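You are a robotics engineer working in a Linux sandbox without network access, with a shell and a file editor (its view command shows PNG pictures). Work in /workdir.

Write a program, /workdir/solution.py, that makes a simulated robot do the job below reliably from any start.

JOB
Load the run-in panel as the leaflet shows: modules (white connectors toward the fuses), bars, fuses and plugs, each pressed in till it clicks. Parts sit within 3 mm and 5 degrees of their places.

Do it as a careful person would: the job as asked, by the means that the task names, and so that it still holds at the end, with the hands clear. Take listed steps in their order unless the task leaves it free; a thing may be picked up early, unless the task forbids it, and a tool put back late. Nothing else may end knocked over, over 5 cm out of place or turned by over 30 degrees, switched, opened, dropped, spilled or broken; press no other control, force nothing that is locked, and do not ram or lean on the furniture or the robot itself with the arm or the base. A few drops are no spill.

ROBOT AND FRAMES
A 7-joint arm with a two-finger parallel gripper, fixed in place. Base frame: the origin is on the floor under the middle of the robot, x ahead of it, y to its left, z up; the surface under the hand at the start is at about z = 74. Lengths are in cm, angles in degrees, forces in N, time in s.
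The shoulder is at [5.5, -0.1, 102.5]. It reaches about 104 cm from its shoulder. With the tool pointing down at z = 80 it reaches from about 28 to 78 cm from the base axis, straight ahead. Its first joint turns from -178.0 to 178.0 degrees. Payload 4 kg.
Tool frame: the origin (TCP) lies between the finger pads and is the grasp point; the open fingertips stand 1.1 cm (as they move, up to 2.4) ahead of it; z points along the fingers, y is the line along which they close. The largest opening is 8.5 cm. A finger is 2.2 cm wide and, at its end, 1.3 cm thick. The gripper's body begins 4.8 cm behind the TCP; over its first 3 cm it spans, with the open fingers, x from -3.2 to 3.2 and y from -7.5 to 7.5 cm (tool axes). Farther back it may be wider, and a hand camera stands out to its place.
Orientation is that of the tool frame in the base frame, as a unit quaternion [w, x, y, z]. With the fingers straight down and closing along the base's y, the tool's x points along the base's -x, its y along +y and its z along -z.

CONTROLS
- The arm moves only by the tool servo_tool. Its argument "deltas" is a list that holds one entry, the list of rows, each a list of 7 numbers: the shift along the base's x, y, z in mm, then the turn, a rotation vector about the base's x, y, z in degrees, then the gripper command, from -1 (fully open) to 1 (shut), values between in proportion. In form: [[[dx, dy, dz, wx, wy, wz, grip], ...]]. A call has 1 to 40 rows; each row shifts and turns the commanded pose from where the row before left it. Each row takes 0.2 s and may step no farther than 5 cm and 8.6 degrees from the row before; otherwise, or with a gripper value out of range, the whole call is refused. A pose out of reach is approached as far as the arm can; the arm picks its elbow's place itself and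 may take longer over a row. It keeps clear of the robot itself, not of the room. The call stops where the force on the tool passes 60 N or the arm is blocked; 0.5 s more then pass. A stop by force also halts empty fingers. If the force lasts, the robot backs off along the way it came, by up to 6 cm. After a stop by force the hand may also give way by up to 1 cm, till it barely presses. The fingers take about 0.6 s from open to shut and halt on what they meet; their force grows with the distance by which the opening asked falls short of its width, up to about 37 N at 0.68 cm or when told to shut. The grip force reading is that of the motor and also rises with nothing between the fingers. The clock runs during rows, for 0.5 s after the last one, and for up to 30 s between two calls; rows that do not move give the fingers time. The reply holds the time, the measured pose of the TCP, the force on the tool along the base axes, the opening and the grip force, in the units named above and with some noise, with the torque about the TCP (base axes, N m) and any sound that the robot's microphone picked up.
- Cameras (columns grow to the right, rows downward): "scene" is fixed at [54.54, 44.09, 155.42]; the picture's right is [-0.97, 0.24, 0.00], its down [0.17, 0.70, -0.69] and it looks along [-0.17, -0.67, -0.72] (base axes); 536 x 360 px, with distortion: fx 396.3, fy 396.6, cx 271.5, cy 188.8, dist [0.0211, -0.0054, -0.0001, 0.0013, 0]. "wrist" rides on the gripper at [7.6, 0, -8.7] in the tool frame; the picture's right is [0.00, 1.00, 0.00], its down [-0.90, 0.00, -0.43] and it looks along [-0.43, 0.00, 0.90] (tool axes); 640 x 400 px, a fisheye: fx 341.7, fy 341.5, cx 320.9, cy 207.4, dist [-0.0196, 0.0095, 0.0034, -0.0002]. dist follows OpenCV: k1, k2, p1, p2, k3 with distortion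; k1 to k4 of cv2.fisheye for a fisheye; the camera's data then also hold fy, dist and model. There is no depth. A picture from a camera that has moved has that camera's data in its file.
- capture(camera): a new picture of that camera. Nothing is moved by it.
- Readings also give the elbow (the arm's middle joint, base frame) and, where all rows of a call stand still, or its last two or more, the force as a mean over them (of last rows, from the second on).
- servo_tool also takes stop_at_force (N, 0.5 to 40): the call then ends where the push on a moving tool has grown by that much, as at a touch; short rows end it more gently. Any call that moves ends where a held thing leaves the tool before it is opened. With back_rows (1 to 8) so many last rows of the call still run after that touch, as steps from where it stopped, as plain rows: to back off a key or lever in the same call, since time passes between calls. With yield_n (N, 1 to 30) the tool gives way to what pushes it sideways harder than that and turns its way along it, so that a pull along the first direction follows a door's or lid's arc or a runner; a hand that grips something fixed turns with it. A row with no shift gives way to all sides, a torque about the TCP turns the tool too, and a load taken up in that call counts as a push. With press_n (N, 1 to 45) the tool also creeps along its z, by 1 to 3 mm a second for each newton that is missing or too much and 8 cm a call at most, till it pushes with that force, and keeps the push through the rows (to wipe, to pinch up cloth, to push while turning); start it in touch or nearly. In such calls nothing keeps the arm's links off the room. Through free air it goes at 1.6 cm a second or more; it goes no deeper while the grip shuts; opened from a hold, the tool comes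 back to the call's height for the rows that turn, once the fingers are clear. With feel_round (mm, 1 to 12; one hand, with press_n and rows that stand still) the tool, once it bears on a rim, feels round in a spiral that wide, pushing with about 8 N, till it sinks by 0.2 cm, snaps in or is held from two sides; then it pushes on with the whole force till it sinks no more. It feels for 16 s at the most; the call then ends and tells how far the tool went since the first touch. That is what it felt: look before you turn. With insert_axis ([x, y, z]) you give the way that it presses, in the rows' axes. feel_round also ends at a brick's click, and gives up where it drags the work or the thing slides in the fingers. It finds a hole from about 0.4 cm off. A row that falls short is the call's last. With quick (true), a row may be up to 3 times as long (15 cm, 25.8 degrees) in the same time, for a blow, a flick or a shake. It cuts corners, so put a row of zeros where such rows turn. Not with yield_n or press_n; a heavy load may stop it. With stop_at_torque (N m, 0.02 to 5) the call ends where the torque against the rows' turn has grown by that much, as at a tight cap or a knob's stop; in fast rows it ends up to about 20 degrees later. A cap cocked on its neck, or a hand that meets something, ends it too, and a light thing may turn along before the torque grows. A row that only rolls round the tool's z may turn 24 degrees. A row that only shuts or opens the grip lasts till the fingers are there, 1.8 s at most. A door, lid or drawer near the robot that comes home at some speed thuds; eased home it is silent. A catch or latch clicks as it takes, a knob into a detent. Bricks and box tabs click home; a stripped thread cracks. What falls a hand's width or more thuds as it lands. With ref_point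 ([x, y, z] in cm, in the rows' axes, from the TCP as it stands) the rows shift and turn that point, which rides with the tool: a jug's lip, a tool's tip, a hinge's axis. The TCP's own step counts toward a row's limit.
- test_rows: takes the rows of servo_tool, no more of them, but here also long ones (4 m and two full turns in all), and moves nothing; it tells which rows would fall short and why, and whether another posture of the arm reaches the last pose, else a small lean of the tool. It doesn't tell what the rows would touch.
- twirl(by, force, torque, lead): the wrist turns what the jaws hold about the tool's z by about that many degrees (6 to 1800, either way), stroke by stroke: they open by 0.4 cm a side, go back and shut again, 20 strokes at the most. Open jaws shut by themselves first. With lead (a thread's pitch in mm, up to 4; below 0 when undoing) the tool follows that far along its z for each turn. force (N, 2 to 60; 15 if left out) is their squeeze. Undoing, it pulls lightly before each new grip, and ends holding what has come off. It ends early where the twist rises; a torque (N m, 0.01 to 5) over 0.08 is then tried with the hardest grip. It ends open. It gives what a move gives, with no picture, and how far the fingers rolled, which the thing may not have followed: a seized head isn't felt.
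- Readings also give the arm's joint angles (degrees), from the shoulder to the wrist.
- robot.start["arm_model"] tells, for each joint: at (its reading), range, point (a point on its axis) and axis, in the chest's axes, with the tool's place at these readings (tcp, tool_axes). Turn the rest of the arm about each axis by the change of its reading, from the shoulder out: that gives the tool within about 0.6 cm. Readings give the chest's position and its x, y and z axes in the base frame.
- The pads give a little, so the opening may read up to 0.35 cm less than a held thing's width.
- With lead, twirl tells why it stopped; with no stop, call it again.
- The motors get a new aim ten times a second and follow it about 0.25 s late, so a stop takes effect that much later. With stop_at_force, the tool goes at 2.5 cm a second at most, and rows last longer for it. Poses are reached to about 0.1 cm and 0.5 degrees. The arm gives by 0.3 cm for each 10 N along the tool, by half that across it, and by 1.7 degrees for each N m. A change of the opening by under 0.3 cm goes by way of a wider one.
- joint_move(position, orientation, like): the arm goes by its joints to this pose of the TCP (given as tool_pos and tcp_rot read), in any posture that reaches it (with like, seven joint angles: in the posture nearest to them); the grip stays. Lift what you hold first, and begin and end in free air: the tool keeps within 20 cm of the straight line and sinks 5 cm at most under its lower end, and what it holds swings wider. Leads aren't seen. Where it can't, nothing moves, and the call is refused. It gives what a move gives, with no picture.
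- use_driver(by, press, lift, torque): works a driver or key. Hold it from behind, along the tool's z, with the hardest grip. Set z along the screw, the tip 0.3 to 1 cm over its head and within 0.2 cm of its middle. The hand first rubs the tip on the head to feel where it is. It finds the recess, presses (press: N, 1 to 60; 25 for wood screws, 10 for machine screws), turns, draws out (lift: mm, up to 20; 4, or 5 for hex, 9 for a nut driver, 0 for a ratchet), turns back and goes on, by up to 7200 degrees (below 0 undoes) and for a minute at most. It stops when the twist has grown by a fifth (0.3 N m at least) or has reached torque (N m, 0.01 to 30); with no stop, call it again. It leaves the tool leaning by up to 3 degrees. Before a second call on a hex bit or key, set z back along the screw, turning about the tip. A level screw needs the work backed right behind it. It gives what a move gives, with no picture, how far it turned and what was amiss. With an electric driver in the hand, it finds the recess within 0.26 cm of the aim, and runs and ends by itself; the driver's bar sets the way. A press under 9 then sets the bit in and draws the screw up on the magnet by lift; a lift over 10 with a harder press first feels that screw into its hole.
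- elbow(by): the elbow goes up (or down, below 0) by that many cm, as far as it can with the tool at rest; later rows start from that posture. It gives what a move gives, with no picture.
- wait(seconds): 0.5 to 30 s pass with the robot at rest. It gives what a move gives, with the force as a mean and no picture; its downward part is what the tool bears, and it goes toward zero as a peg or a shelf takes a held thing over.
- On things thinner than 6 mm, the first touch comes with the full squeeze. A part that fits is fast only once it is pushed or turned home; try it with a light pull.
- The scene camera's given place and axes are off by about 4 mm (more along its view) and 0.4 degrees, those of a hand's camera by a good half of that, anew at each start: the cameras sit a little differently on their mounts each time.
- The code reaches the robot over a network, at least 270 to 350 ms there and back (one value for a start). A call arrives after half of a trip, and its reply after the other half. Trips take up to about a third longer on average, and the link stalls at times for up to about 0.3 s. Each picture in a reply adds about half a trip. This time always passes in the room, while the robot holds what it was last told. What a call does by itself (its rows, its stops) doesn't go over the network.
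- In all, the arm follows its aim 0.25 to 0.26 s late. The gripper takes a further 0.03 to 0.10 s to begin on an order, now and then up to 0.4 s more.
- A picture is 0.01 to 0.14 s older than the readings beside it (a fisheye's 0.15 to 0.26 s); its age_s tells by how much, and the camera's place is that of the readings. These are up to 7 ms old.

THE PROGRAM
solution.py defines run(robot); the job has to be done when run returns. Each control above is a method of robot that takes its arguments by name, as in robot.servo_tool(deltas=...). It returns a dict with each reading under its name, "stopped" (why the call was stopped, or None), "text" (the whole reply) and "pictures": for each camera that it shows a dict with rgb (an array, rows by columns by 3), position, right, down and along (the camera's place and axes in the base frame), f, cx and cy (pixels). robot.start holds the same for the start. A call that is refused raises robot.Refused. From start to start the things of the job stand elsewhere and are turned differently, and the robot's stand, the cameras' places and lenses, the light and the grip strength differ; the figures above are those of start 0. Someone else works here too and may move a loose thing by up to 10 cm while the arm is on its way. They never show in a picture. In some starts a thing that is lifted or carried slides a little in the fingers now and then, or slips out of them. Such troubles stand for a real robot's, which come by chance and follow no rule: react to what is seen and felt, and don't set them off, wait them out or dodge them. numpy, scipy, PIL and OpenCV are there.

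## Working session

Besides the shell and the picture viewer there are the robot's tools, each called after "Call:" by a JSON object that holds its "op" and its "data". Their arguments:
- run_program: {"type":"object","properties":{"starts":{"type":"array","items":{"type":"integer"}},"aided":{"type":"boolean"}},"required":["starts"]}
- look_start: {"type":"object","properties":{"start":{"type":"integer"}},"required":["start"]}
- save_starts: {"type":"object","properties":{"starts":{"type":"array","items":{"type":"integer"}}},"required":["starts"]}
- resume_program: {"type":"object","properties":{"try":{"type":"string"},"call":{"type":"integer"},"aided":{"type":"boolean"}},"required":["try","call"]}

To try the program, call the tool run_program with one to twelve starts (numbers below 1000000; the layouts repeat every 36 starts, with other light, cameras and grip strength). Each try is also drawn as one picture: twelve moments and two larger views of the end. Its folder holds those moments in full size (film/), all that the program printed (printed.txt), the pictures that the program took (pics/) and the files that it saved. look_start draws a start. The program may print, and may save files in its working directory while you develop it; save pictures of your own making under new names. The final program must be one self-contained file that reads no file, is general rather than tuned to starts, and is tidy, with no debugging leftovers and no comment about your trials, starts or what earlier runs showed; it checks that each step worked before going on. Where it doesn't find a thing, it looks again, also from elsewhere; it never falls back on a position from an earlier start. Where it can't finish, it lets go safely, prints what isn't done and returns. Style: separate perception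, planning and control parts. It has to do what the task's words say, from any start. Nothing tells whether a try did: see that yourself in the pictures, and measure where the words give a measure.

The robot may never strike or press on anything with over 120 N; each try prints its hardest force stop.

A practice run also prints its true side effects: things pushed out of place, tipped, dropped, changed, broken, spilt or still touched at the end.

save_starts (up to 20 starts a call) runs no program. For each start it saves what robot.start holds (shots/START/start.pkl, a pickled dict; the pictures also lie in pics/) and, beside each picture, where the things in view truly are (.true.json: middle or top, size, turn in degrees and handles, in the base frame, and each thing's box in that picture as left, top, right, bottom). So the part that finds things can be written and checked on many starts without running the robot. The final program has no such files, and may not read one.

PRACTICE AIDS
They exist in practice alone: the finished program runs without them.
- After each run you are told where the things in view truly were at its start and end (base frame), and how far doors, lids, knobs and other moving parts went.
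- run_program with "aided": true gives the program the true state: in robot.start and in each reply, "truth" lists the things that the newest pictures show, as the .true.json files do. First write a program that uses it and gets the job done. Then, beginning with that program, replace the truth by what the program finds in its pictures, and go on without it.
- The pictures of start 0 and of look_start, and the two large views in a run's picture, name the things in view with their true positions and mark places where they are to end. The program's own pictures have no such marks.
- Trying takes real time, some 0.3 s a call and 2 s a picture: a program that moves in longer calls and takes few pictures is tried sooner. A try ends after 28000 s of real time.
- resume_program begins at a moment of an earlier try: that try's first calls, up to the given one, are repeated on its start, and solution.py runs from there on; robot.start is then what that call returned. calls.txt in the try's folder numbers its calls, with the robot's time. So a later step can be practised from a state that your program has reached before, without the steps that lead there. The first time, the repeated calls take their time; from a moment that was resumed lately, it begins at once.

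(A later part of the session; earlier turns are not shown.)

```bash
cd /workdir; cat src/60_parts.py src/65_world.py src/80_arm.py
```

```text
# =============================================================================
# Perception: the loose parts
# =============================================================================

class Part:
    """A part as last seen in its `views`.  `pose` is None while it is lost, `seat` is set once it is home."""

    def __init__(self, kind, colour):
        self.kind, self.colour, self.shape = kind, colour, kind.shape(colour)
        self.name = kind.name if kind is BAR else f"{colour} {kind.name}"
        self.pose, self.seat, self.views = None, None, []

    def centre(self):
        return carry(self.pose, self.shape.centre)

    def forget(self):
        self.pose, self.views = None, []


def behind(shape, pose):
    """A function that tells which points a thing hides from a view."""
    def hidden(view, points):
        rays = unit(points - view.eye) @ pose[:3, :3]
        return cast(shape.boxes, carry(inverse(pose), view.eye), rays)[0] < length(points - view.eye)

    return hidden


class Likeness:
    """Scores poses of a part near a point by how well its painted faces cover that paint in some views."""

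    def __init__(self, part, views, middle):
        points, normals, paints = part.shape.patches(min(0.7, 0.2 * part.shape.radius))
        self.points = np.float32(np.c_[points, np.ones(len(points))].T)
        self.normals, self.colourless = np.float32(unit(normals).T), part.colour in COLOURLESS
        own = np.isin(paints, list(COLOURLESS) if self.colourless else [part.colour])
        self.weights = np.float32(length(normals) * np.where(own, 1, -0.5) / length(normals[own]).sum() * 4)
        self.middle, self.layers, reach, cell = middle, [], part.shape.radius + 3, 0.1
        steps = np.arange(-reach, reach, cell)
        for view in views:
            axes = upended(unit(view.eye - middle))
            places = middle + lattice(steps, steps, [0])[:, [1, 0, 2]] @ axes
            pixels = view.project(places)
            layer = np.float32(view.evidence(part.colour, pixels) * view.shows(pixels)).reshape(len(steps), -1)
            # A pinhole camera that takes a point's offset from the middle to a place in the layer.
            distance = length(view.eye - middle)
            camera = np.array([[distance, 0, -reach], [0, distance, -reach], [0, 0, -cell]]) @ axes
            self.layers.append((layer, np.c_[camera, distance * np.array([reach, reach, cell])], axes[2]))

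    def __call__(self, poses):
        poses, score = np.float32(shifted(poses, -self.middle)), 0
        # Only the upper faces of a colourless part outshine the bench.
        weights = self.weights * (poses[:, 2, :3] @ self.normals > 0.6) if self.colourless else self.weights
        for layer, camera, toward in self.layers:
            column, row, depth = np.swapaxes(np.float32(camera) @ poses, 0, 1) @ self.points
            facing = np.maximum(np.float32(toward) @ poses[:, :3, :3] @ self.normals, 0)
            score = score + dot(facing * weights, cv2.remap(layer, column / depth, row / depth, cv2.INTER_LINEAR))
        return score / len(self.layers)


def turned(poses, rotations, pivot):
    """Poses turned in the base frame about a point of the thing."""
    point = poses[..., :3, :3] @ pivot + poses[..., :3, 3]
    rotation = rotations @ poses[..., :3, :3]
    return pose_of(rotation, point - rotation @ pivot)


def climb(score, poses, shape, sizes):
    """Moves each pose uphill on a score, in steps of these sizes."""
    moves = np.vstack([np.zeros(6), np.eye(6), -np.eye(6)])
    for size in sizes:
        rotations = turn(moves[:, 3:] * np.degrees(size / shape.radius))
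        trials = shifted(turned(poses[:, None], rotations, shape.centre), size * moves[:, :3])
        scores = score(trials.reshape(-1, 4, 4)).reshape(len(poses), -1)
        poses = trials[np.arange(len(poses)), scores.argmax(1)]
    return poses, scores.max(1)


def guesses(part, seed, score, terrain):
    """A few poses near a seed, in different attitudes, that have a high score; the best first."""
    shape, found = part.shape, []
    yaws = np.array([0, 180]) if part.kind is BAR else np.arange(0, 360, 20)
    for up in part.kind.rests:
        rotations = seed[:3, :3] @ turn(Z * yaws[:, None]) @ upended(up)
        poses = pose_of(rotations, seed[:3, 3] - rotations @ shape.boxes[0].mean(0))
        poses = shifted(poses, -Z * np.minimum(terrain.room(poses, shape.outline, 0).max(), 3))
        poses, scores = climb(score, poses, shape, (0.6, 0.4, 0.3))
        for _ in range(4 if part.kind is MODULE and not found else 2):
            best = np.argmax(scores)
            found.append(poses[best])
            scores[np.abs((yaws - yaws[best] + 180) % 360 - 180) < 50] = -9
    poses, scores = climb(score, np.array(found), shape, (0.5, 0.5, 0.5, 0.4, 0.4, 0.3, 0.3, 0.2, 0.2, 0.1))
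    return poses[np.argsort(-scores)], -np.sort(-scores)


def lettering(pose, view):
    """From -1 to 1, whether the end of a plug that a view faces has letters if it is the top, and none if not."""
    facing = pose[:3, 2] @ unit(view.eye - pose[:3, 3])
    pixels = view.project(carry(pose, lattice((-0.12, 0, 0.12), spread(-0.8, 0.8, 0.08), [PLUG_BODY[5 if facing > 0 else 4]])))
    if abs(facing) < 0.35 or not view.shows(pixels).all():
        return 0
    light = view.colours(pixels)[:, 1].reshape(3, -1).mean(0)
    return np.sign(facing) * np.clip(np.abs(np.diff(light)).sum() / (0.4 * light.max() + 1e-3) - 1, -1, 1)


def credit(part, pose, views, hidden=None):
    """How well the views bear out a pose of a part: by its edges, and a plug's by its letters too."""
    letters = np.mean([lettering(pose, view) for view in views]) if part.kind is PLUG else 0
    return support(part.shape, pose, views, hidden) + 0.15 * letters


def at_rest(part, pose, terrain):
    """The nearest pose in which the part lies on level ground in one of its attitudes, or None."""
    rests = np.vstack([part.kind.rests @ twin[:3, :3] for twin in part.kind.twins(np.eye(4))])
    rest = rests[np.argmax(rests @ pose[2, :3])]
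    level = turned(pose, upended(pose[:3, :3] @ rest), part.shape.centre)
    cloud = carry(level, part.shape.surface(0.2))
    heights = cloud[:, 2] - terrain.under(cloud)
    lowest = cloud[:, 2] < cloud[:, 2].min() + 0.06
    if abs(heights.min()) > 0.6 or np.mean(heights[lowest] < heights.min() + 0.1) < 0.8:
        return None
    return shifted(level, -Z * heights.min())


def refine(part, pose, views, terrain, reach=0.5):
    """A pose fitted to the part's edges, and the share of them that the views bear out."""
    shape, hidden = part.shape, terrain.hides
    start, pose = pose, fit(shape, pose, views, (0.5, 0.5, 0.5, 8, 8, 8), reach, hidden)
    share = credit(part, pose, views, hidden)
    if part.kind is BAR:
        # Its narrow faces tell little of its roll, and it seldom lies other than flat on one of them.
        roll = np.degrees(np.arctan2(start[2, 1], start[2, 2]))
        square = turned(start, turn(start[:3, 0] * (90 * round(roll / 90) - roll)), shape.centre)
        square = fit(shape, square, views, (0.5, 0.5, 0.5, 0.5, 8, 8), reach, hidden)
        square_share = credit(part, square, views, hidden)
        if square_share + 0.07 > share:
            pose, share = square, square_share
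    level = at_rest(part, pose, terrain)
    if level is not None:
        level = fit(shape, level, views, (0.5, 0.5, 0.01, 0.2, 0.2, 8), np.clip(2 * gap_between(level, pose)[0], 0.15, 0.5),
                    hidden, np.eye(3))
        level_share = credit(part, level, views, hidden)
        # A part can't be tilted where it has nothing to lean on.
        flat = np.ptp(terrain.under(carry(pose, shape.surface(0.5)), 0.3)) < 0.1
        if level_share + (0.12 if flat else 0.03) > share:
            return level, max(share, level_share)
    return pose, share


def identify(part, seed, views, terrain):
    """The best pose of a part near a seed, and how well the views bear it out."""
    if not views:
        return None, 0
    likeness = Likeness(part, views, seed[:3, 3])

    def score(poses):
        usual = np.abs(poses[:, 2, 0]) if part.kind is FUSE else poses[:, 2, 2]
        return (likeness(poses) + 0.08 * np.clip(usual, 0, 0.8)
                - 0.1 * np.minimum(np.abs(terrain.room(poses, part.shape.outline, 0)), 2))

    def merit(fitted):
        return fitted[1] + 0.3 * score(fitted[0][None])[0]

    poses, scores = guesses(part, seed, score, terrain)
    fits = [refine(part, pose, views, terrain) for pose in poses[scores > max(0.12, 0.7 * scores[0])][:4]]
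    if not fits:
        return None, 0
    # The body alone looks the same from either end and either way up.
    best, middle = max(fits, key=merit)[0], part.shape.boxes[0].mean(0)
    for axis in {MODULE: (X, Y, Z), BAR: ()}.get(part.kind, (X, Y)):
        flipped = turned(best, turn(180 * best[:3, :3] @ axis), middle)
        if part.kind is not MODULE or flipped[2, 2] > best[2, 2] - 0.5:
            fits.append(refine(part, flipped, views, terrain, 0.25))
    return max(fits, key=merit)


def in_hand(part, pose, view):
    """The pose of a held part that may have slid between the pads, and how well the view bears it out."""
    shape, axes = part.shape, view.tool[:3, :3]
    slides = lattice(spread(-1.2, 1.2, 0.2), spread(-0.4, 1.2, 0.2), spread(-36, 36, 6))
    pads = carry(inverse(pose) @ view.tool, Z * (fingertip(view.gap) - 0.4))
    poses = shifted(turned(pose, turn(slides[:, 2:] * axes[:, 1]), pads), slides[:, :2] @ axes[:, ::2].T)
    likeliest = poses[np.argmax(Likeness(part, [view], carry(pose, shape.centre))(poses))]
    firm, loose = (0.2, 0.05, 0.02, 0.1, 4, 0.1), (0.3, 0.08, 0.3, 2.5, 6, 2.5)
    fits = [fit(shape, start, [view], spreads, 0.3, axes=axes)
            for start, spreads in ((pose, firm), (pose, loose), (likeliest, firm), (likeliest, loose))]
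    shares = np.array([credit(part, fitted, [view]) for fitted in fits])
    best = np.argmax(shares - [0, 0.1, 0.09, 0.11])
    return fits[best], shares[best]


def seeds(part, plan, views, hidden, taken):
    """Rough poses where the views show a part's colour, outside the cells that are taken; the best first."""
    values = np.where(taken, -1, plan.mean(views, part.colour, hidden))
    if part.kind is BAR:
        def pattern(points):
            along, across = np.abs(points[:, :2]).T
            return ((along > 2.3) & (along < 11.7)) * (1.0 * (across < 0.6) - 1.0 * ((across > 0.85) & (across < 1.45)))\
                - 1.5 * ((along < 1.9) & (across < 0.5))

        return plan.matches(values, pattern, 12.5, np.arange(0, 180, 3), 0.12)
    blurred = cv2.GaussianBlur(np.nan_to_num(values, nan=-1), (0, 0), 0.35 * part.shape.radius / plan.cell)
    return (pose_of(None, plan.points[cell]) for cell in plan.peaks(blurred, 1.2 * part.shape.radius, -0.85))


class World:
    """Where things are, as far as the pictures have shown."""

    SURE, LIKELY = 0.55, 0.36

    def __init__(self, panel, seats, leaflet, shoulder):
        self.panel, self.bench = panel, shifted(panel, -Z * BOARD_HEIGHT)
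        self.seats, self.leaflet, self.shoulder = seats, leaflet, shoulder
        self.racks, self.ground = [], None
        self.parts = [Part(kind, colour) for kind, colours in STEPS for colour in colours]

    def loose(self, kind, colour):
        return [part for part in self.parts if (part.kind, part.colour) == (kind, colour) and not part.seat]

    def in_turn(self, parts):
        """Those of the parts that may go next: the ones on the panel, which are in the way, or else all that aren't lost."""
        known = [part for part in parts if part.pose is not None]
        return [part for part in known if covers(PANEL.boxes, carry(inverse(self.panel), part.centre()))] or known

    def empty_seats(self, kind, colour):
        filled = [part.seat for part in self.parts]
        return [seat for seat in self.seats if (seat.kind, seat.colour) == (kind, colour) and seat not in filled]

    def placed(self, without=()):
        return [(part.shape, part.pose) for part in self.parts if part.pose is not None and part not in without]

    def terrain(self, without=()):
        return self.ground.plus(self.placed(without))

    def _taken(self, points, colour):
        """Which points lie on something known to have this colour, or where no part can be."""
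        foot = carry(inverse(self.leaflet @ pose_of(turn(-X * LEAFLET_LEAN))), points)
        taken = (np.abs(foot[..., 0]) < LEAFLET.high[0] + 0.5) & (foot[..., 1] > -0.3)
        labels = [seat.label for seat in self.seats if seat.colour == colour]
        labels = PANEL.boxes[np.array(PANEL.paints) == "label"] if colour in COLOURLESS else np.vstack(labels)
        taken |= covers(labels, carry(inverse(self.panel), points), 0.3)
        for part in self.parts:
            if part.pose is not None and (part.colour == colour or colour in COLOURLESS):
                cloud = carry(part.pose, part.shape.surface(0.5))
                near = np.linalg.norm((points - part.centre())[..., :2], axis=-1) < part.shape.radius + 1
                taken[near] |= cKDTree(cloud[:, :2]).query(points[near][:, :2])[0] < 0.5
        return taken

    def _is_known(self, part, pose):
        """Whether a part at this pose would take up the room of another one."""
        cloud = carry(pose, part.shape.surface(0.5))
        return any(np.mean(shape.depth(carry(inverse(other), cloud)) > -0.05) > 0.15
                   for shape, other in self.placed([part]))

    def take_stock(self, views):
        """Finds the racks and all loose parts anew."""
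        self.racks = find_racks(self.bench, views)
        self.ground = bare_terrain(self.panel, self.shoulder).plus([(LEAFLET, self.leaflet)] + self.racks)
        for part in self.parts:
            if not part.seat:
                part.forget()
        self.search(views)

    def search(self, views, centre=None, reach=0):
        """Looks for all lost parts in the views, on the whole bench or within reach of a point."""
        xs, ys = BENCH_X, (BENCH_Y[0], 40)
        if centre is not None:
            x, y, _ = carry(inverse(self.bench), centre)
            xs, ys = (x - reach, x + reach), (y - reach, y + reach)
        for colour in ("metal", "green", "blue", "red", "yellow", "pink", "orange", "purple", "white"):
            lost = [part for part in self.parts if part.colour == colour and part.pose is None]
            if lost:
                self._search_colour(lost, views, Plan(self.bench, xs, ys, 0.25))

    def _search_colour(self, lost, views, plan):
        model = lost[0]
        plan.points[..., 2] = self.ground.under(plan.points) + model.kind.lying
        terrain, doubtful = self.terrain(), []
        found = seeds(model, plan, views, behind(LEAFLET, self.leaflet), self._taken(plan.points, model.colour))
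        for seed in itertools.islice(found, len(lost) + 6):
            if not lost:
                return
            tried = any(share > 0.45 and length(carry(pose, model.shape.centre) - seed[:3, 3]) < 2.5 for share, pose in doubtful)
            if not tried and not self._taken(seed[None, :3, 3], model.colour)[0]:
                pose, share = identify(model, seed, sharpest(views, seed[:3, 3], 3), terrain)
                # Much else is white, so a white part is taken to be where it fits best of all.
                if share > self.SURE and model.colour != "white" and not self._is_known(lost[-1], pose):
                    self._found(lost.pop(), pose, views)
                elif share > self.LIKELY:
                    doubtful.append((share, pose))
        for _, pose in sorted(doubtful, key=lambda fitted: -fitted[0]):
            if lost and not self._is_known(lost[-1], pose):
                self._found(lost.pop(), pose, views)

    @staticmethod
    def _found(part, pose, views):
        part.pose = pose
        part.views = sharpest(views, part.centre(), 2)

    def confirm(self, part, view):
        """Makes a part's pose exact with a new, close view; tells whether it still lies as the older views show it."""
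        terrain, views = self.terrain([part]), [view] + part.views
        seed = pose_of(part.pose[:3, :3] if part.kind is not BAR else turn(Z * heading(part.pose[:3, 0])), part.centre())
        fits = [refine(part, part.pose, views, terrain), identify(part, seed, views, terrain)]
        pose = fits[int(fits[1][1] > fits[0][1] + 0.02)][0]
        fresh = fit(part.shape, pose, [view], (0.5, 0.5, 0.003, 0.05, 0.05, 8), 0.25, terrain.hides, np.eye(3))
        distance, angle = gap_between(pose, fresh)
        if support(part.shape, fresh, [view], terrain.hides) < self.LIKELY or distance > 0.2 or angle > 4:
            return False
        self._found(part, fresh, views)
        return True

    def sits(self, part, views):
        """Whether the views show a part where it was put."""
        if not views:
            return False
        hidden = self.terrain([part]).hides
        pose = fit(part.shape, part.pose, views, (0.3, 0.3, 0.05, 1, 1, 4), 0.3, hidden)
        distance, angle = gap_between(pose, part.pose)
        return support(part.shape, pose, views, hidden) > 0.22 and distance < 0.35 and angle < 5


# =============================================================================
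# Control: the arm
# =============================================================================

class Arm:
    """Sends moves to the robot and keeps its latest readings, and the pose that it was last told to take."""

    STIFFNESS = 2.6  # N per mm

    def __init__(self, robot):
        self.robot, self.grip = robot, -1.0
        # How many more latches were heard to take than to let go, and whether one took lately.
        self.latches, self.clicked = 0, False
        self._note(robot.start)
        self.aim = self.pose
        self.camera = inverse(self.pose) @ camera_pose(robot.start["pictures"]["wrist"])

    def _listen(self, reply):
        for sound in re.findall(r"snap|click|pop", " ".join(re.findall(r"heard:.*", reply["text"]))):
            self.clicked |= sound != "pop"
            self.latches += -1 if sound == "pop" else 1

    def _note(self, reply):
        w, x, y, z = reply["tcp_rot"]
        self.pose = pose_of(Rotation.from_quat([x, y, z, w]).as_matrix(), reply["tool_pos"])
        self.joints, self.force = np.array(reply["joint angles"]), np.array(reply["contact_force"])
        self.gap, self.stopped = reply["finger_gap"], reply["stopped"]
        self._listen(reply)

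    def _servo(self, shift=(0, 0, 0), rotvec=(0, 0, 0), count=1, **options):
        """Shifts and turns the aim in so many equal rows; tells whether nothing stopped it."""
        start, shift, rotvec = self.aim, np.array(shift, float), np.array(rotvec, float)
        row = [*(10 * shift / count).tolist(), *(rotvec / count).tolist(), self.grip]
        for done in range(0, count, 40):
            self._note(self.robot.servo_tool(deltas=[[row] * min(40, count - done)], **options))
            if self.stopped:
                break
        share = np.clip((self.pose - start)[:3, 3] @ shift / (shift @ shift + 1e-9), 0, 1) if self.stopped else 1
        self.aim = pose_of(turn(share * rotvec) @ start[:3, :3], start[:3, 3] + share * shift)
        if "press_n" in options or gap_between(self.aim, self.pose)[0] > 0.5:
            self.aim = self.pose
        return not self.stopped

    def jump(self, pose, joints):
        """Goes to a pose by the joints; tells whether it got there."""
        x, y, z, w = Rotation.from_matrix(pose[:3, :3]).as_quat().tolist()
        try:
            self._note(self.robot.joint_move(position=pose[:3, 3].tolist(), orientation=[w, x, y, z], like=joints.tolist()))
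        except self.robot.Refused:
            self.stopped = None
            return False
        self.aim = self.pose if self.stopped else pose
        return not self.stopped

    def shift(self, shift, rotvec=(0, 0, 0), step=2.5, **options):
        """Moves in a straight line, by `step` cm a row; tells whether nothing stopped it."""
        count = int(max(np.linalg.norm(shift) / step, np.linalg.norm(rotvec) / 5)) + 1
        return self._servo(shift, rotvec, count, **options)

    def glide(self, pose, **options):
        return self.shift((pose - self.aim)[:3, 3], rotvec_of(pose[:3, :3] @ self.aim[:3, :3].T), **options)

    def settle(self, pose):
        """Glides to a pose through what should be free air; tells whether it got there."""
        return self.glide(pose, step=0.5, stop_at_force=6) and gap_between(pose, self.pose)[0] < 0.4

    def ease_off(self):
        """Rises until the tool hardly presses any more."""
        for _ in range(4):
            if self.force[2] < 2:
                break
            self._servo(Z * (self.force[2] - 0.7) / self.STIFFNESS / 10)

    def feel_round(self, force, width):
        """Presses down and feels round for a hole, within so many mm."""
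        self._servo(count=3, press_n=force, feel_round=width, insert_axis=[0, 0, -1])

    def wipe(self, shift, force):
        """Slides along while it keeps pressing down."""
        self.shift(shift, step=0.15, press_n=force, insert_axis=[0, 0, -1])

    def open_to(self, gap):
        grip = float(np.clip(1 - gap / 4.26, -1, 1))
        if grip != self.grip:
            self.grip = grip
            self._servo()

    def is_empty(self):
        """Whether the fingers, told to shut, have nothing between them."""
        return self.gap < 0.1

    def photo(self, mount):
        reply = self.robot.capture(camera="wrist")
        self._listen(reply)
        picture = reply["pictures"]["wrist"]
        return View(picture, camera_pose(picture) @ inverse(self.camera), self.gap, mount)
```

```bash
cd /workdir; cat src/75_grasps.py src/85_scout.py
```

```text
# =============================================================================
# Planning: how to take a part and where to bring it
# =============================================================================

HOVER = 5.0
# How much wider than the part the fingers open on each side, with room to spare and without.
ROOMY, SNUG = 0.65, 0.28
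STEEPEST = 62
# How far a part may drop as it is set aside, where the pads reach the bench before it does.
DROP = 0.6


class Grasps:
    """The ways to hold a kind of part by one pair of its faces, as poses of the tool in the part's frame."""

    def __init__(self, shape, axis, box, penalty):
        low, high = np.reshape(box, (3, 2)).T
        self.width, middle, size = (high - low)[axis], (low + high) / 2, np.delete(high - low, axis)
        face = np.insert(lattice(*((np.arange(12) - 5.5) / 12 * side for side in size)), axis, 0, 1)
        jaw, step = np.eye(3)[axis], np.clip(size.min() / 6, 0.1, 0.2)
        poses, costs, groups = [], [], []
        for group, angle in enumerate(np.arange(0, 360, 7.5)):
            along = turn(jaw * angle) @ np.roll(jaw, 1)
            axes = np.array([np.cross(jaw, along), jaw, along])
            side, _, depth = axes @ face.T
            half = side.max() + 0.8
            tips = lattice(spread(-half, half, max(step, half / 10)), [0],
                           spread(depth.min() + 0.1, min(depth.max() + 1.0, depth.min() + 3.2), step))
            # Only what the pads cover even if the hand falls a little short counts.
            touching = (np.abs(side - tips[:, :1]) < PAD_HALF_WIDTH - 0.05) & (depth < tips[:, 2:] - 0.1)
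            area = touching.mean(1) * size.prod()
            keep = area > min(0.25, 0.12 * size.prod())
            contact = touching[keep] @ face / touching[keep].sum(1)[:, None]
            poses.append(pose_of(axes.T, middle + (tips[keep] - Z * fingertip(self.width)) @ axes))
            costs.append(penalty + 5 * (1 - np.sqrt(area[keep] / min(size.prod(), 2.2 * size.min())).clip(0, 1))
                         + 0.4 * length(contact) + 0.15 * np.abs(tips[keep, 0]))
            groups.append(np.full(keep.sum(), group))
        pads = self.pads(0.2) * [1, 1.01, 1]
        clear = np.concatenate([shape.depth(carry(batch, pads)).max(1) < 0 for batch in poses])
        self.poses, self.costs, self.groups = (np.concatenate(each)[clear] for each in (poses, costs, groups))

    def pads(self, spare):
        """The rims of both pads, over the way that they go from so much wider than the part until they hold it."""
        tip = fingertip(self.width)
        across = spread(self.width / 2 + 0.02, self.width / 2 + spare + 1.3, 0.6)
        across = np.r_[across, -across]
        return np.vstack([lattice(spread(-PAD_HALF_WIDTH, PAD_HALF_WIDTH, 0.3), across, [tip]),
                          lattice((-PAD_HALF_WIDTH, PAD_HALF_WIDTH), across, tip - np.array([0.4, 0.9, 1.5, 2.4]))])


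class Goal(NamedTuple):
    """A pose to bring a part to, the seat if it is one, and what it costs to go on from there."""

    pose: np.ndarray
    seat: Seat = None
    cost: float = 0.0


@dataclass
class Move:
    """A part's way from where it lies to a seat, or to a spot on the bench where it can be taken anew."""

    cost: float
    part: Part
    grasp: np.ndarray
    width: float
    spare: float
    goal: np.ndarray
    seat: Seat


class Drag(NamedTuple):
    """Where the shut fingertips are to press on a part, and the shift by which they then slide it."""

    tool: np.ndarray
    shift: np.ndarray


def above(tool, height=HOVER):
    """The tool drawn back the most upright way along which the fingers pass the faces that they are to hold."""
    return shifted(tool, height * unit(Z - tool[..., :3, 1] * tool[..., 2:3, 1]))


class Planner:
    """Chooses grasps that leave room for the hand, and that the arm can reach, at both ends of a move."""

    # What it costs to set a part down and take it anew.
    REGRASP = 1.0

    def __init__(self, world, kinematics):
        self.world, self.kinematics = world, kinematics
        self.grasps, self.hand = {}, None
        self.palm, self.wrist = Shape(PALM_BOXES, 9).surface(1.2), Shape(WRIST_BOXES, 9).surface(2.4)
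        self.tips = Shape(finger_boxes(0)[:2], 9).surface(0.3)
        self.failed = []

    def _grasps(self, part):
        if part.kind not in self.grasps:
            self.grasps = {part.kind: [Grasps(part.shape, *hold) for hold in part.kind.holds]}
        return self.grasps[part.kind]

    @staticmethod
    def _pad_costs(grasps, chosen, pose, terrain, clearance):
        """What the chosen grasps cost with the part at a pose, by the tool's lean and the room for the pads."""
        tools = pose @ grasps.poses[chosen]
        lean = angle_between(tools[:, :3, 2], -Z)
        costs, spares = np.full(len(tools), np.inf), np.full(len(tools), SNUG)
        left = np.nonzero((lean < STEEPEST) & (np.abs(tools[:, 2, 1]) < 0.72))[0]
        for spare, margin, cost in ((SNUG, 0.1, 0.7), (SNUG, 0.3, 0.35), (ROOMY, 0.3, 0)):
            if len(left):
                left = left[terrain.room(tools[left], grasps.pads(spare), margin) > clearance]
                costs[left], spares[left] = cost + 0.5 * (lean[left] / 45) ** 2, spare
        return costs, spares

    def hand_costs(self, tools, gap, terrain):
        """What it costs to have the hand at these poses and above them; infinite where it can't be."""
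        costs = 1.5 * self.kinematics.solve(above(tools), tools)[1]
        links = Shape(finger_boxes(gap)[2:], 9).surface(0.7)
        for cloud, margin, least in ((links, 0.3, 0.1), (self.palm, 0.8, 0.4), (self.wrist, 1.6, 0.6)):
            left = np.nonzero(np.isfinite(costs))[0]
            if len(left):
                room = terrain.room(tools[left], cloud, margin)
                costs[left] += np.where(room > least, 0.5 * ramp(room, least + 1, least), np.inf)
        for tool in self.failed:
            near = (length(tools[:, :3, 3] - tool[:3, 3]) < 2) & (np.einsum("nij,ij->n", tools[:, :3, :3], tool[:3, :3]) > 2.9)
            costs += 1.5 * near
        return costs

    def _best_move(self, part, start, goals, terrain):
        """The cheapest move of a part from a pose to any of the goals, or None."""
        best = None
        for grasps in self._grasps(part):
            # A thin part is taken with the pads right down on the ground.
            costs, spares = self._pad_costs(grasps, slice(None), start, terrain, 0.02 if part.kind is FUSE else 0.12)
            takes = np.nonzero(np.isfinite(costs))[0]
            for goal, seat, onward in goals if len(takes) else []:
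                total = onward + (grasps.costs + costs)[takes] + self._pad_costs(grasps, takes, goal, terrain, 0.14)[0]
                order = np.argsort(total)[:np.isfinite(total).sum()]
                order = order[np.unique(grasps.groups[takes[order]], return_index=True)[1]]
                if not len(order):
                    continue
                chosen, total = np.tile(takes[order], 2), np.tile(total[order], 2)
                poses = grasps.poses[chosen] @ pose_of(turn(Z * np.repeat([[0], [180]], len(order), 0)))
                for pose in (start, goal):
                    total += self.hand_costs(pose @ poses, grasps.width + 2 * SNUG, terrain)
                if self.hand is not None and start is part.pose:
                    total += 0.08 * (3 - np.einsum("nij,ij->n", (start @ poses)[:, :3, :3], self.hand[:3, :3]))
                i = total.argmin()
                if total[i] < (best.cost if best else np.inf):
                    best = Move(total[i], part, poses[i], grasps.width, spares[chosen[i]], goal, seat)
        return best

    def _free_spots(self, terrain, near):
        """Places on the bench with room around them, the handiest first and each well away from the others."""
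        bench = self.world.bench
        plan = Plan(bench, (BENCH_X[0] + 8, BENCH_X[1] - 8), (BENCH_Y[0] + 5, 26), 1.0)
        free = sum(terrain.under(plan.points, margin) < bench[2, 3] + 0.05 for margin in (3.5, 4.5, 5.5, 7))
        reach = length((plan.points - self.kinematics.shoulder)[..., :2])
        scores = np.where(free > 0, 30 + free - ((reach - 48) / 12) ** 2 - length(plan.points - near) / 15, 0)
        return [plan.points[cell] for cell in itertools.islice(plan.peaks(scores, 8, 0.1), 12)]

    def _lying(self, part, up, spot, terrain):
        """Poses in which the part would lie on a spot with a direction of its frame up."""
        rotations = turn(Z * np.arange(0, 360, 30)[:, None]) @ upended(up)
        poses = pose_of(rotations, spot - rotations @ part.shape.centre)
        poses = shifted(poses, Z * (spot[2] - carry(poses[0], part.shape.outline)[:, 2].min()))
        on_bench = carry(inverse(self.world.bench) @ poses, part.shape.outline)[..., 1].min(1) > BENCH_Y[0] + 2
        return poses[on_bench & (terrain.room(poses, part.shape.outline, 1.2) > -0.05)]

    def aside(self, part, seats, limit):
        """A move to a free spot from which the part gets to a seat, for less than a limit; or None.

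        Where there is no limit, a move that only brings the part nearer to upright will do.
        """
        terrain, kind = self.world.terrain([part]), part.kind
        spots, best = self._free_spots(terrain, part.centre()), None
        for up in kind.rests[:kind.stable]:
            righting, tries = None, 6
            for spot in spots:
                poses = self._lying(part, up, spot, terrain)
                raised = [kind.twins(shifted(pose, Z * DROP)) for pose in poses]
                move = self._best_move(part, part.pose, [Goal(twin) for twins in raised for twin in twins], terrain)
                if move is None or move.cost + self.REGRASP + kind.cost > limit:
                    tries -= 2 * (len(poses) > 3)
                    if tries < 0:
                        break
                    continue
                if part.pose[2, :3] @ kind.rests[0] < up @ kind.rests[0] - 0.6:
                    righting = righting or move
                onward = [self._best_move(part, pose, seats, terrain) for pose in poses]
                goals = [Goal(twin, None, then.cost + self.REGRASP) for twins, then in zip(raised, onward) if then
                         for twin in twins]
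                move = self._best_move(part, part.pose, goals, terrain)
                if move and move.cost < limit:
                    if best and move.cost > limit - 0.5:
                        return move
                    best, limit = move, move.cost
                elif best:
                    return best
            if best or righting and not np.isfinite(limit):
                return best or righting
        return None

    def has_room(self, move, goal):
        """Whether the hand can bring the part to a goal as it now holds it."""
        tool, terrain = (goal @ move.grasp)[None], self.world.terrain([move.part])
        pads = Shape(finger_boxes(move.width + 0.04)[:2], 9).surface(0.3)
        return terrain.room(tool, pads, 0)[0] > -0.05 and np.isfinite(self.hand_costs(tool, move.width, terrain)[0])

    def put_away(self, move):
        """Poses on free spots in which the hand can set down the part that it holds."""
        terrain, kind = self.world.terrain([move.part]), move.part.kind
        for up, spot in itertools.product(kind.rests[:kind.stable], self._free_spots(terrain, move.goal[:3, 3])):
            poses = np.array([twin for pose in self._lying(move.part, up, spot, terrain) for twin in kind.twins(pose)])
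            if len(poses):
                tools = shifted(poses @ move.grasp, Z * DROP)
                lean = angle_between(tools[:, :3, 2], -Z)
                costs = self.hand_costs(tools, move.width, terrain) + np.where(lean < STEEPEST + 10, lean / 30, np.inf)
                if np.isfinite(costs).any():
                    yield poses[np.argmin(costs)]

    def pressing(self, part, point, slack):
        """Upright poses with the shut fingertips on a point of a part, give or take some slack, and their costs."""
        terrain, offsets = self.world.terrain([part]), lattice(*2 * [np.linspace(-slack, slack, 5)], [0])
        axes = part.pose[:3, :3] @ upended(part.pose[2, :3]).T @ turn(Z * np.arange(0, 360, 30)[:, None]) @ DOWN
        tools = pose_of(axes[:, None], point + Z * fingertip(0) + offsets @ np.swapaxes(axes, 1, 2)).reshape(-1, 4, 4)
        costs = self.hand_costs(tools, 0, terrain) + np.tile(length(offsets), len(axes))
        return tools, np.where(terrain.room(tools, self.tips, 0.1) > 0.05, costs, np.inf)

    def drag(self, part):
        """A way to slide a part out of a tight spot without lifting it, or None."""
        terrain, cloud = self.world.terrain([part]), carry(part.pose, part.shape.surface(0.2))
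        summit = cloud[cloud[:, 2] > cloud[:, 2].max() - 0.15]
        tools, costs = self.pressing(part, np.r_[summit[:, :2].mean(0), summit[:, 2].max()], 0.7)
        shifts = turn(Z * np.arange(0, 360, 15)[:, None]) @ X * 4.5
        ways = pose_of(None, shifts[:, None] * np.linspace(0, 1, 16)[:, None])

        def climb(points):
            """Per shift: the most that the ground under the points rises on the way."""
            ground = terrain.under(carry(ways.reshape(-1, 4, 4), points * [1, 1, 0])).max(1).reshape(len(shifts), -1)
            return (ground - np.minimum.accumulate(ground, 1)).max(1)

        ends = carry(ways[:, -1], cloud)
        crowding = sum(np.mean(terrain.under(ends, margin) > terrain.under(ends).min(1)[:, None] + 0.1, 1)
                       for margin in (0, 1, 2, 3, 4.5))
        crowding += 9 * (carry(inverse(self.world.bench), ends)[..., 1].min(1) < BENCH_Y[0] + 3)
        crowding += 30 * np.maximum(climb(cloud) - 0.05, 0)
        order = np.argsort(costs)[:min(40, np.isfinite(costs).sum())]
        totals = np.array([costs[i] + crowding + 30 * np.maximum(climb(carry(tools[i], self.tips)) - 0.05, 0)
                           + self.hand_costs(shifted(tools[[i] * len(shifts)], shifts), 0, terrain) for i in order])
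        if not len(order) or totals.min() > 9:
            return None
        tool, shift = np.unravel_index(totals.argmin(), totals.shape)
        return Drag(tools[order[tool]], shifts[shift])

    def next_move(self, parts, seats, hand=None):
        """The move that best serves to get one of the parts to one of the seats, with the hand at a pose; or None."""
        self.hand = hand
        goals = [Goal(twin, seat) for seat in seats for twin in seat.kind.twins(seat.pose)]
        moves = [self._best_move(part, part.pose, goals, self.world.terrain([part])) for part in parts]
        direct = min(filter(None, moves), key=lambda move: move.cost, default=None)
        if direct and direct.cost < 2 * self.REGRASP + direct.part.kind.cost:
            return direct
        return next(filter(None, (self.aside(part, goals, direct.cost if direct else np.inf) for part in parts)), direct)
# =============================================================================
# Control: looking around
# =============================================================================

class Trouble(Exception):
    """A step didn't work."""


class Scout:
    """Moves the hand through free air and gathers what its camera shows."""

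    def __init__(self, robot):
        self.arm, self.kinematics = Arm(robot), Kinematics(robot.start)
        pictures = robot.start["pictures"]
        self.first = [View(pictures["wrist"], self.arm.pose), View(pictures["scene"])]
        self.router = Router(self.kinematics, self.arm.camera)
        self.mount = np.eye(4)
        self.terrain = Terrain(pose_of(None, Z * BENCH_HEIGHT)).walled([(-FAR, FAR, -FAR, FAR, 22)])

    def _go(self, stop):
        """Goes to a stop, in shorter legs where the robot refuses a long one; tells whether it got there."""
        for longest in (self.router.LEG, 35, 15):
            if all(self.arm.jump(*leg) for leg in self.router.legs((self.arm.pose, self.arm.joints), stop, longest)):
                return True
            if self.arm.stopped:
                break
        return False

    def travel(self, goal, joints, load=NO_LOAD):
        """Brings the hand to a pose, with about these joint angles; tells whether it got there."""
        for tried in range(2):
            routes = self.router.routes(self.terrain, (self.arm.pose, self.arm.joints), (goal, joints), load)
            route = next(itertools.islice(routes, 2 * tried, None), None)
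            if route and all(self._go(stop) for stop in route):
                return True
            if not route or self.arm.stopped:
                break
        return False

    def photo(self):
        return self.arm.photo(self.mount)

    def look(self, target, distance, along=-Z, right=None):
        """A list with a view of the target, or an empty one where the hand can't get there."""
        for pose, posture in self.router.viewpoints(self.terrain, self.arm.joints, target, distance, along, right)[:16:4]:
            if self.travel(pose, posture):
                return [self.photo()]
        return []

    def find_panel(self):
        """The panel's rough pose, from the first pictures or else from a look around."""
        plan = Plan(pose_of(None, Z * (BENCH_HEIGHT + BOARD_HEIGHT)), (-30, 100), (-100, 100), 0.8)
        views = self.first
        for bearing in (0, -45, 45, -90, 90, None):
            panel = find_panel(views, plan, np.arange(0, 360, 5))
            if panel is not None:
                return panel
            if bearing is not None:
                views = views + self.look(turn(Z * bearing) @ (45 * X) + Z * BENCH_HEIGHT, 48)
        raise Trouble("the panel wasn't found")

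    def measure_panel(self, panel):
        """The panel's exact pose and the views that gave it; calibrates the hand's camera on the way."""
        views = []
        # The camera must lean to all its own sides, or an error of its place would pass for one of the panel's.
        for side, right in ((X, X), (X, Y), (X, -X), (-X, -X), (-X, -Y), (-X, X)):
            along, right = panel[:3, :3] @ unit(0.9 * side - Z), panel[:3, :3] @ right
            views += self.look(carry(panel, PANEL.centre - 3 * side), 22, along, right)
        panel = find_panel(views, Plan(panel, (-28, 28), (-28, 28), 0.25), np.r_[-8:9, 176:185:4])
        if panel is None or len(views) < 3:
            raise Trouble("the panel wasn't seen well enough")
        panel, self.mount = calibrate(panel, views)
        return panel, views

    def survey(self, panel, spots):
        """Views of these spots of the bench."""
        return [view for x, y in spots for view in self.look(carry(panel, [x, y, -BOARD_HEIGHT]), 33)]

    def look_twice(self, target, distance):
        """Views of the target from two sides."""
        outward = unit((target - self.kinematics.shoulder) * [1, 1, 0])
        return [view for side in (-1, 1)
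                for view in self.look(target, distance, unit(0.4 * side * np.cross(Z, outward) + 0.15 * outward - Z))]
```

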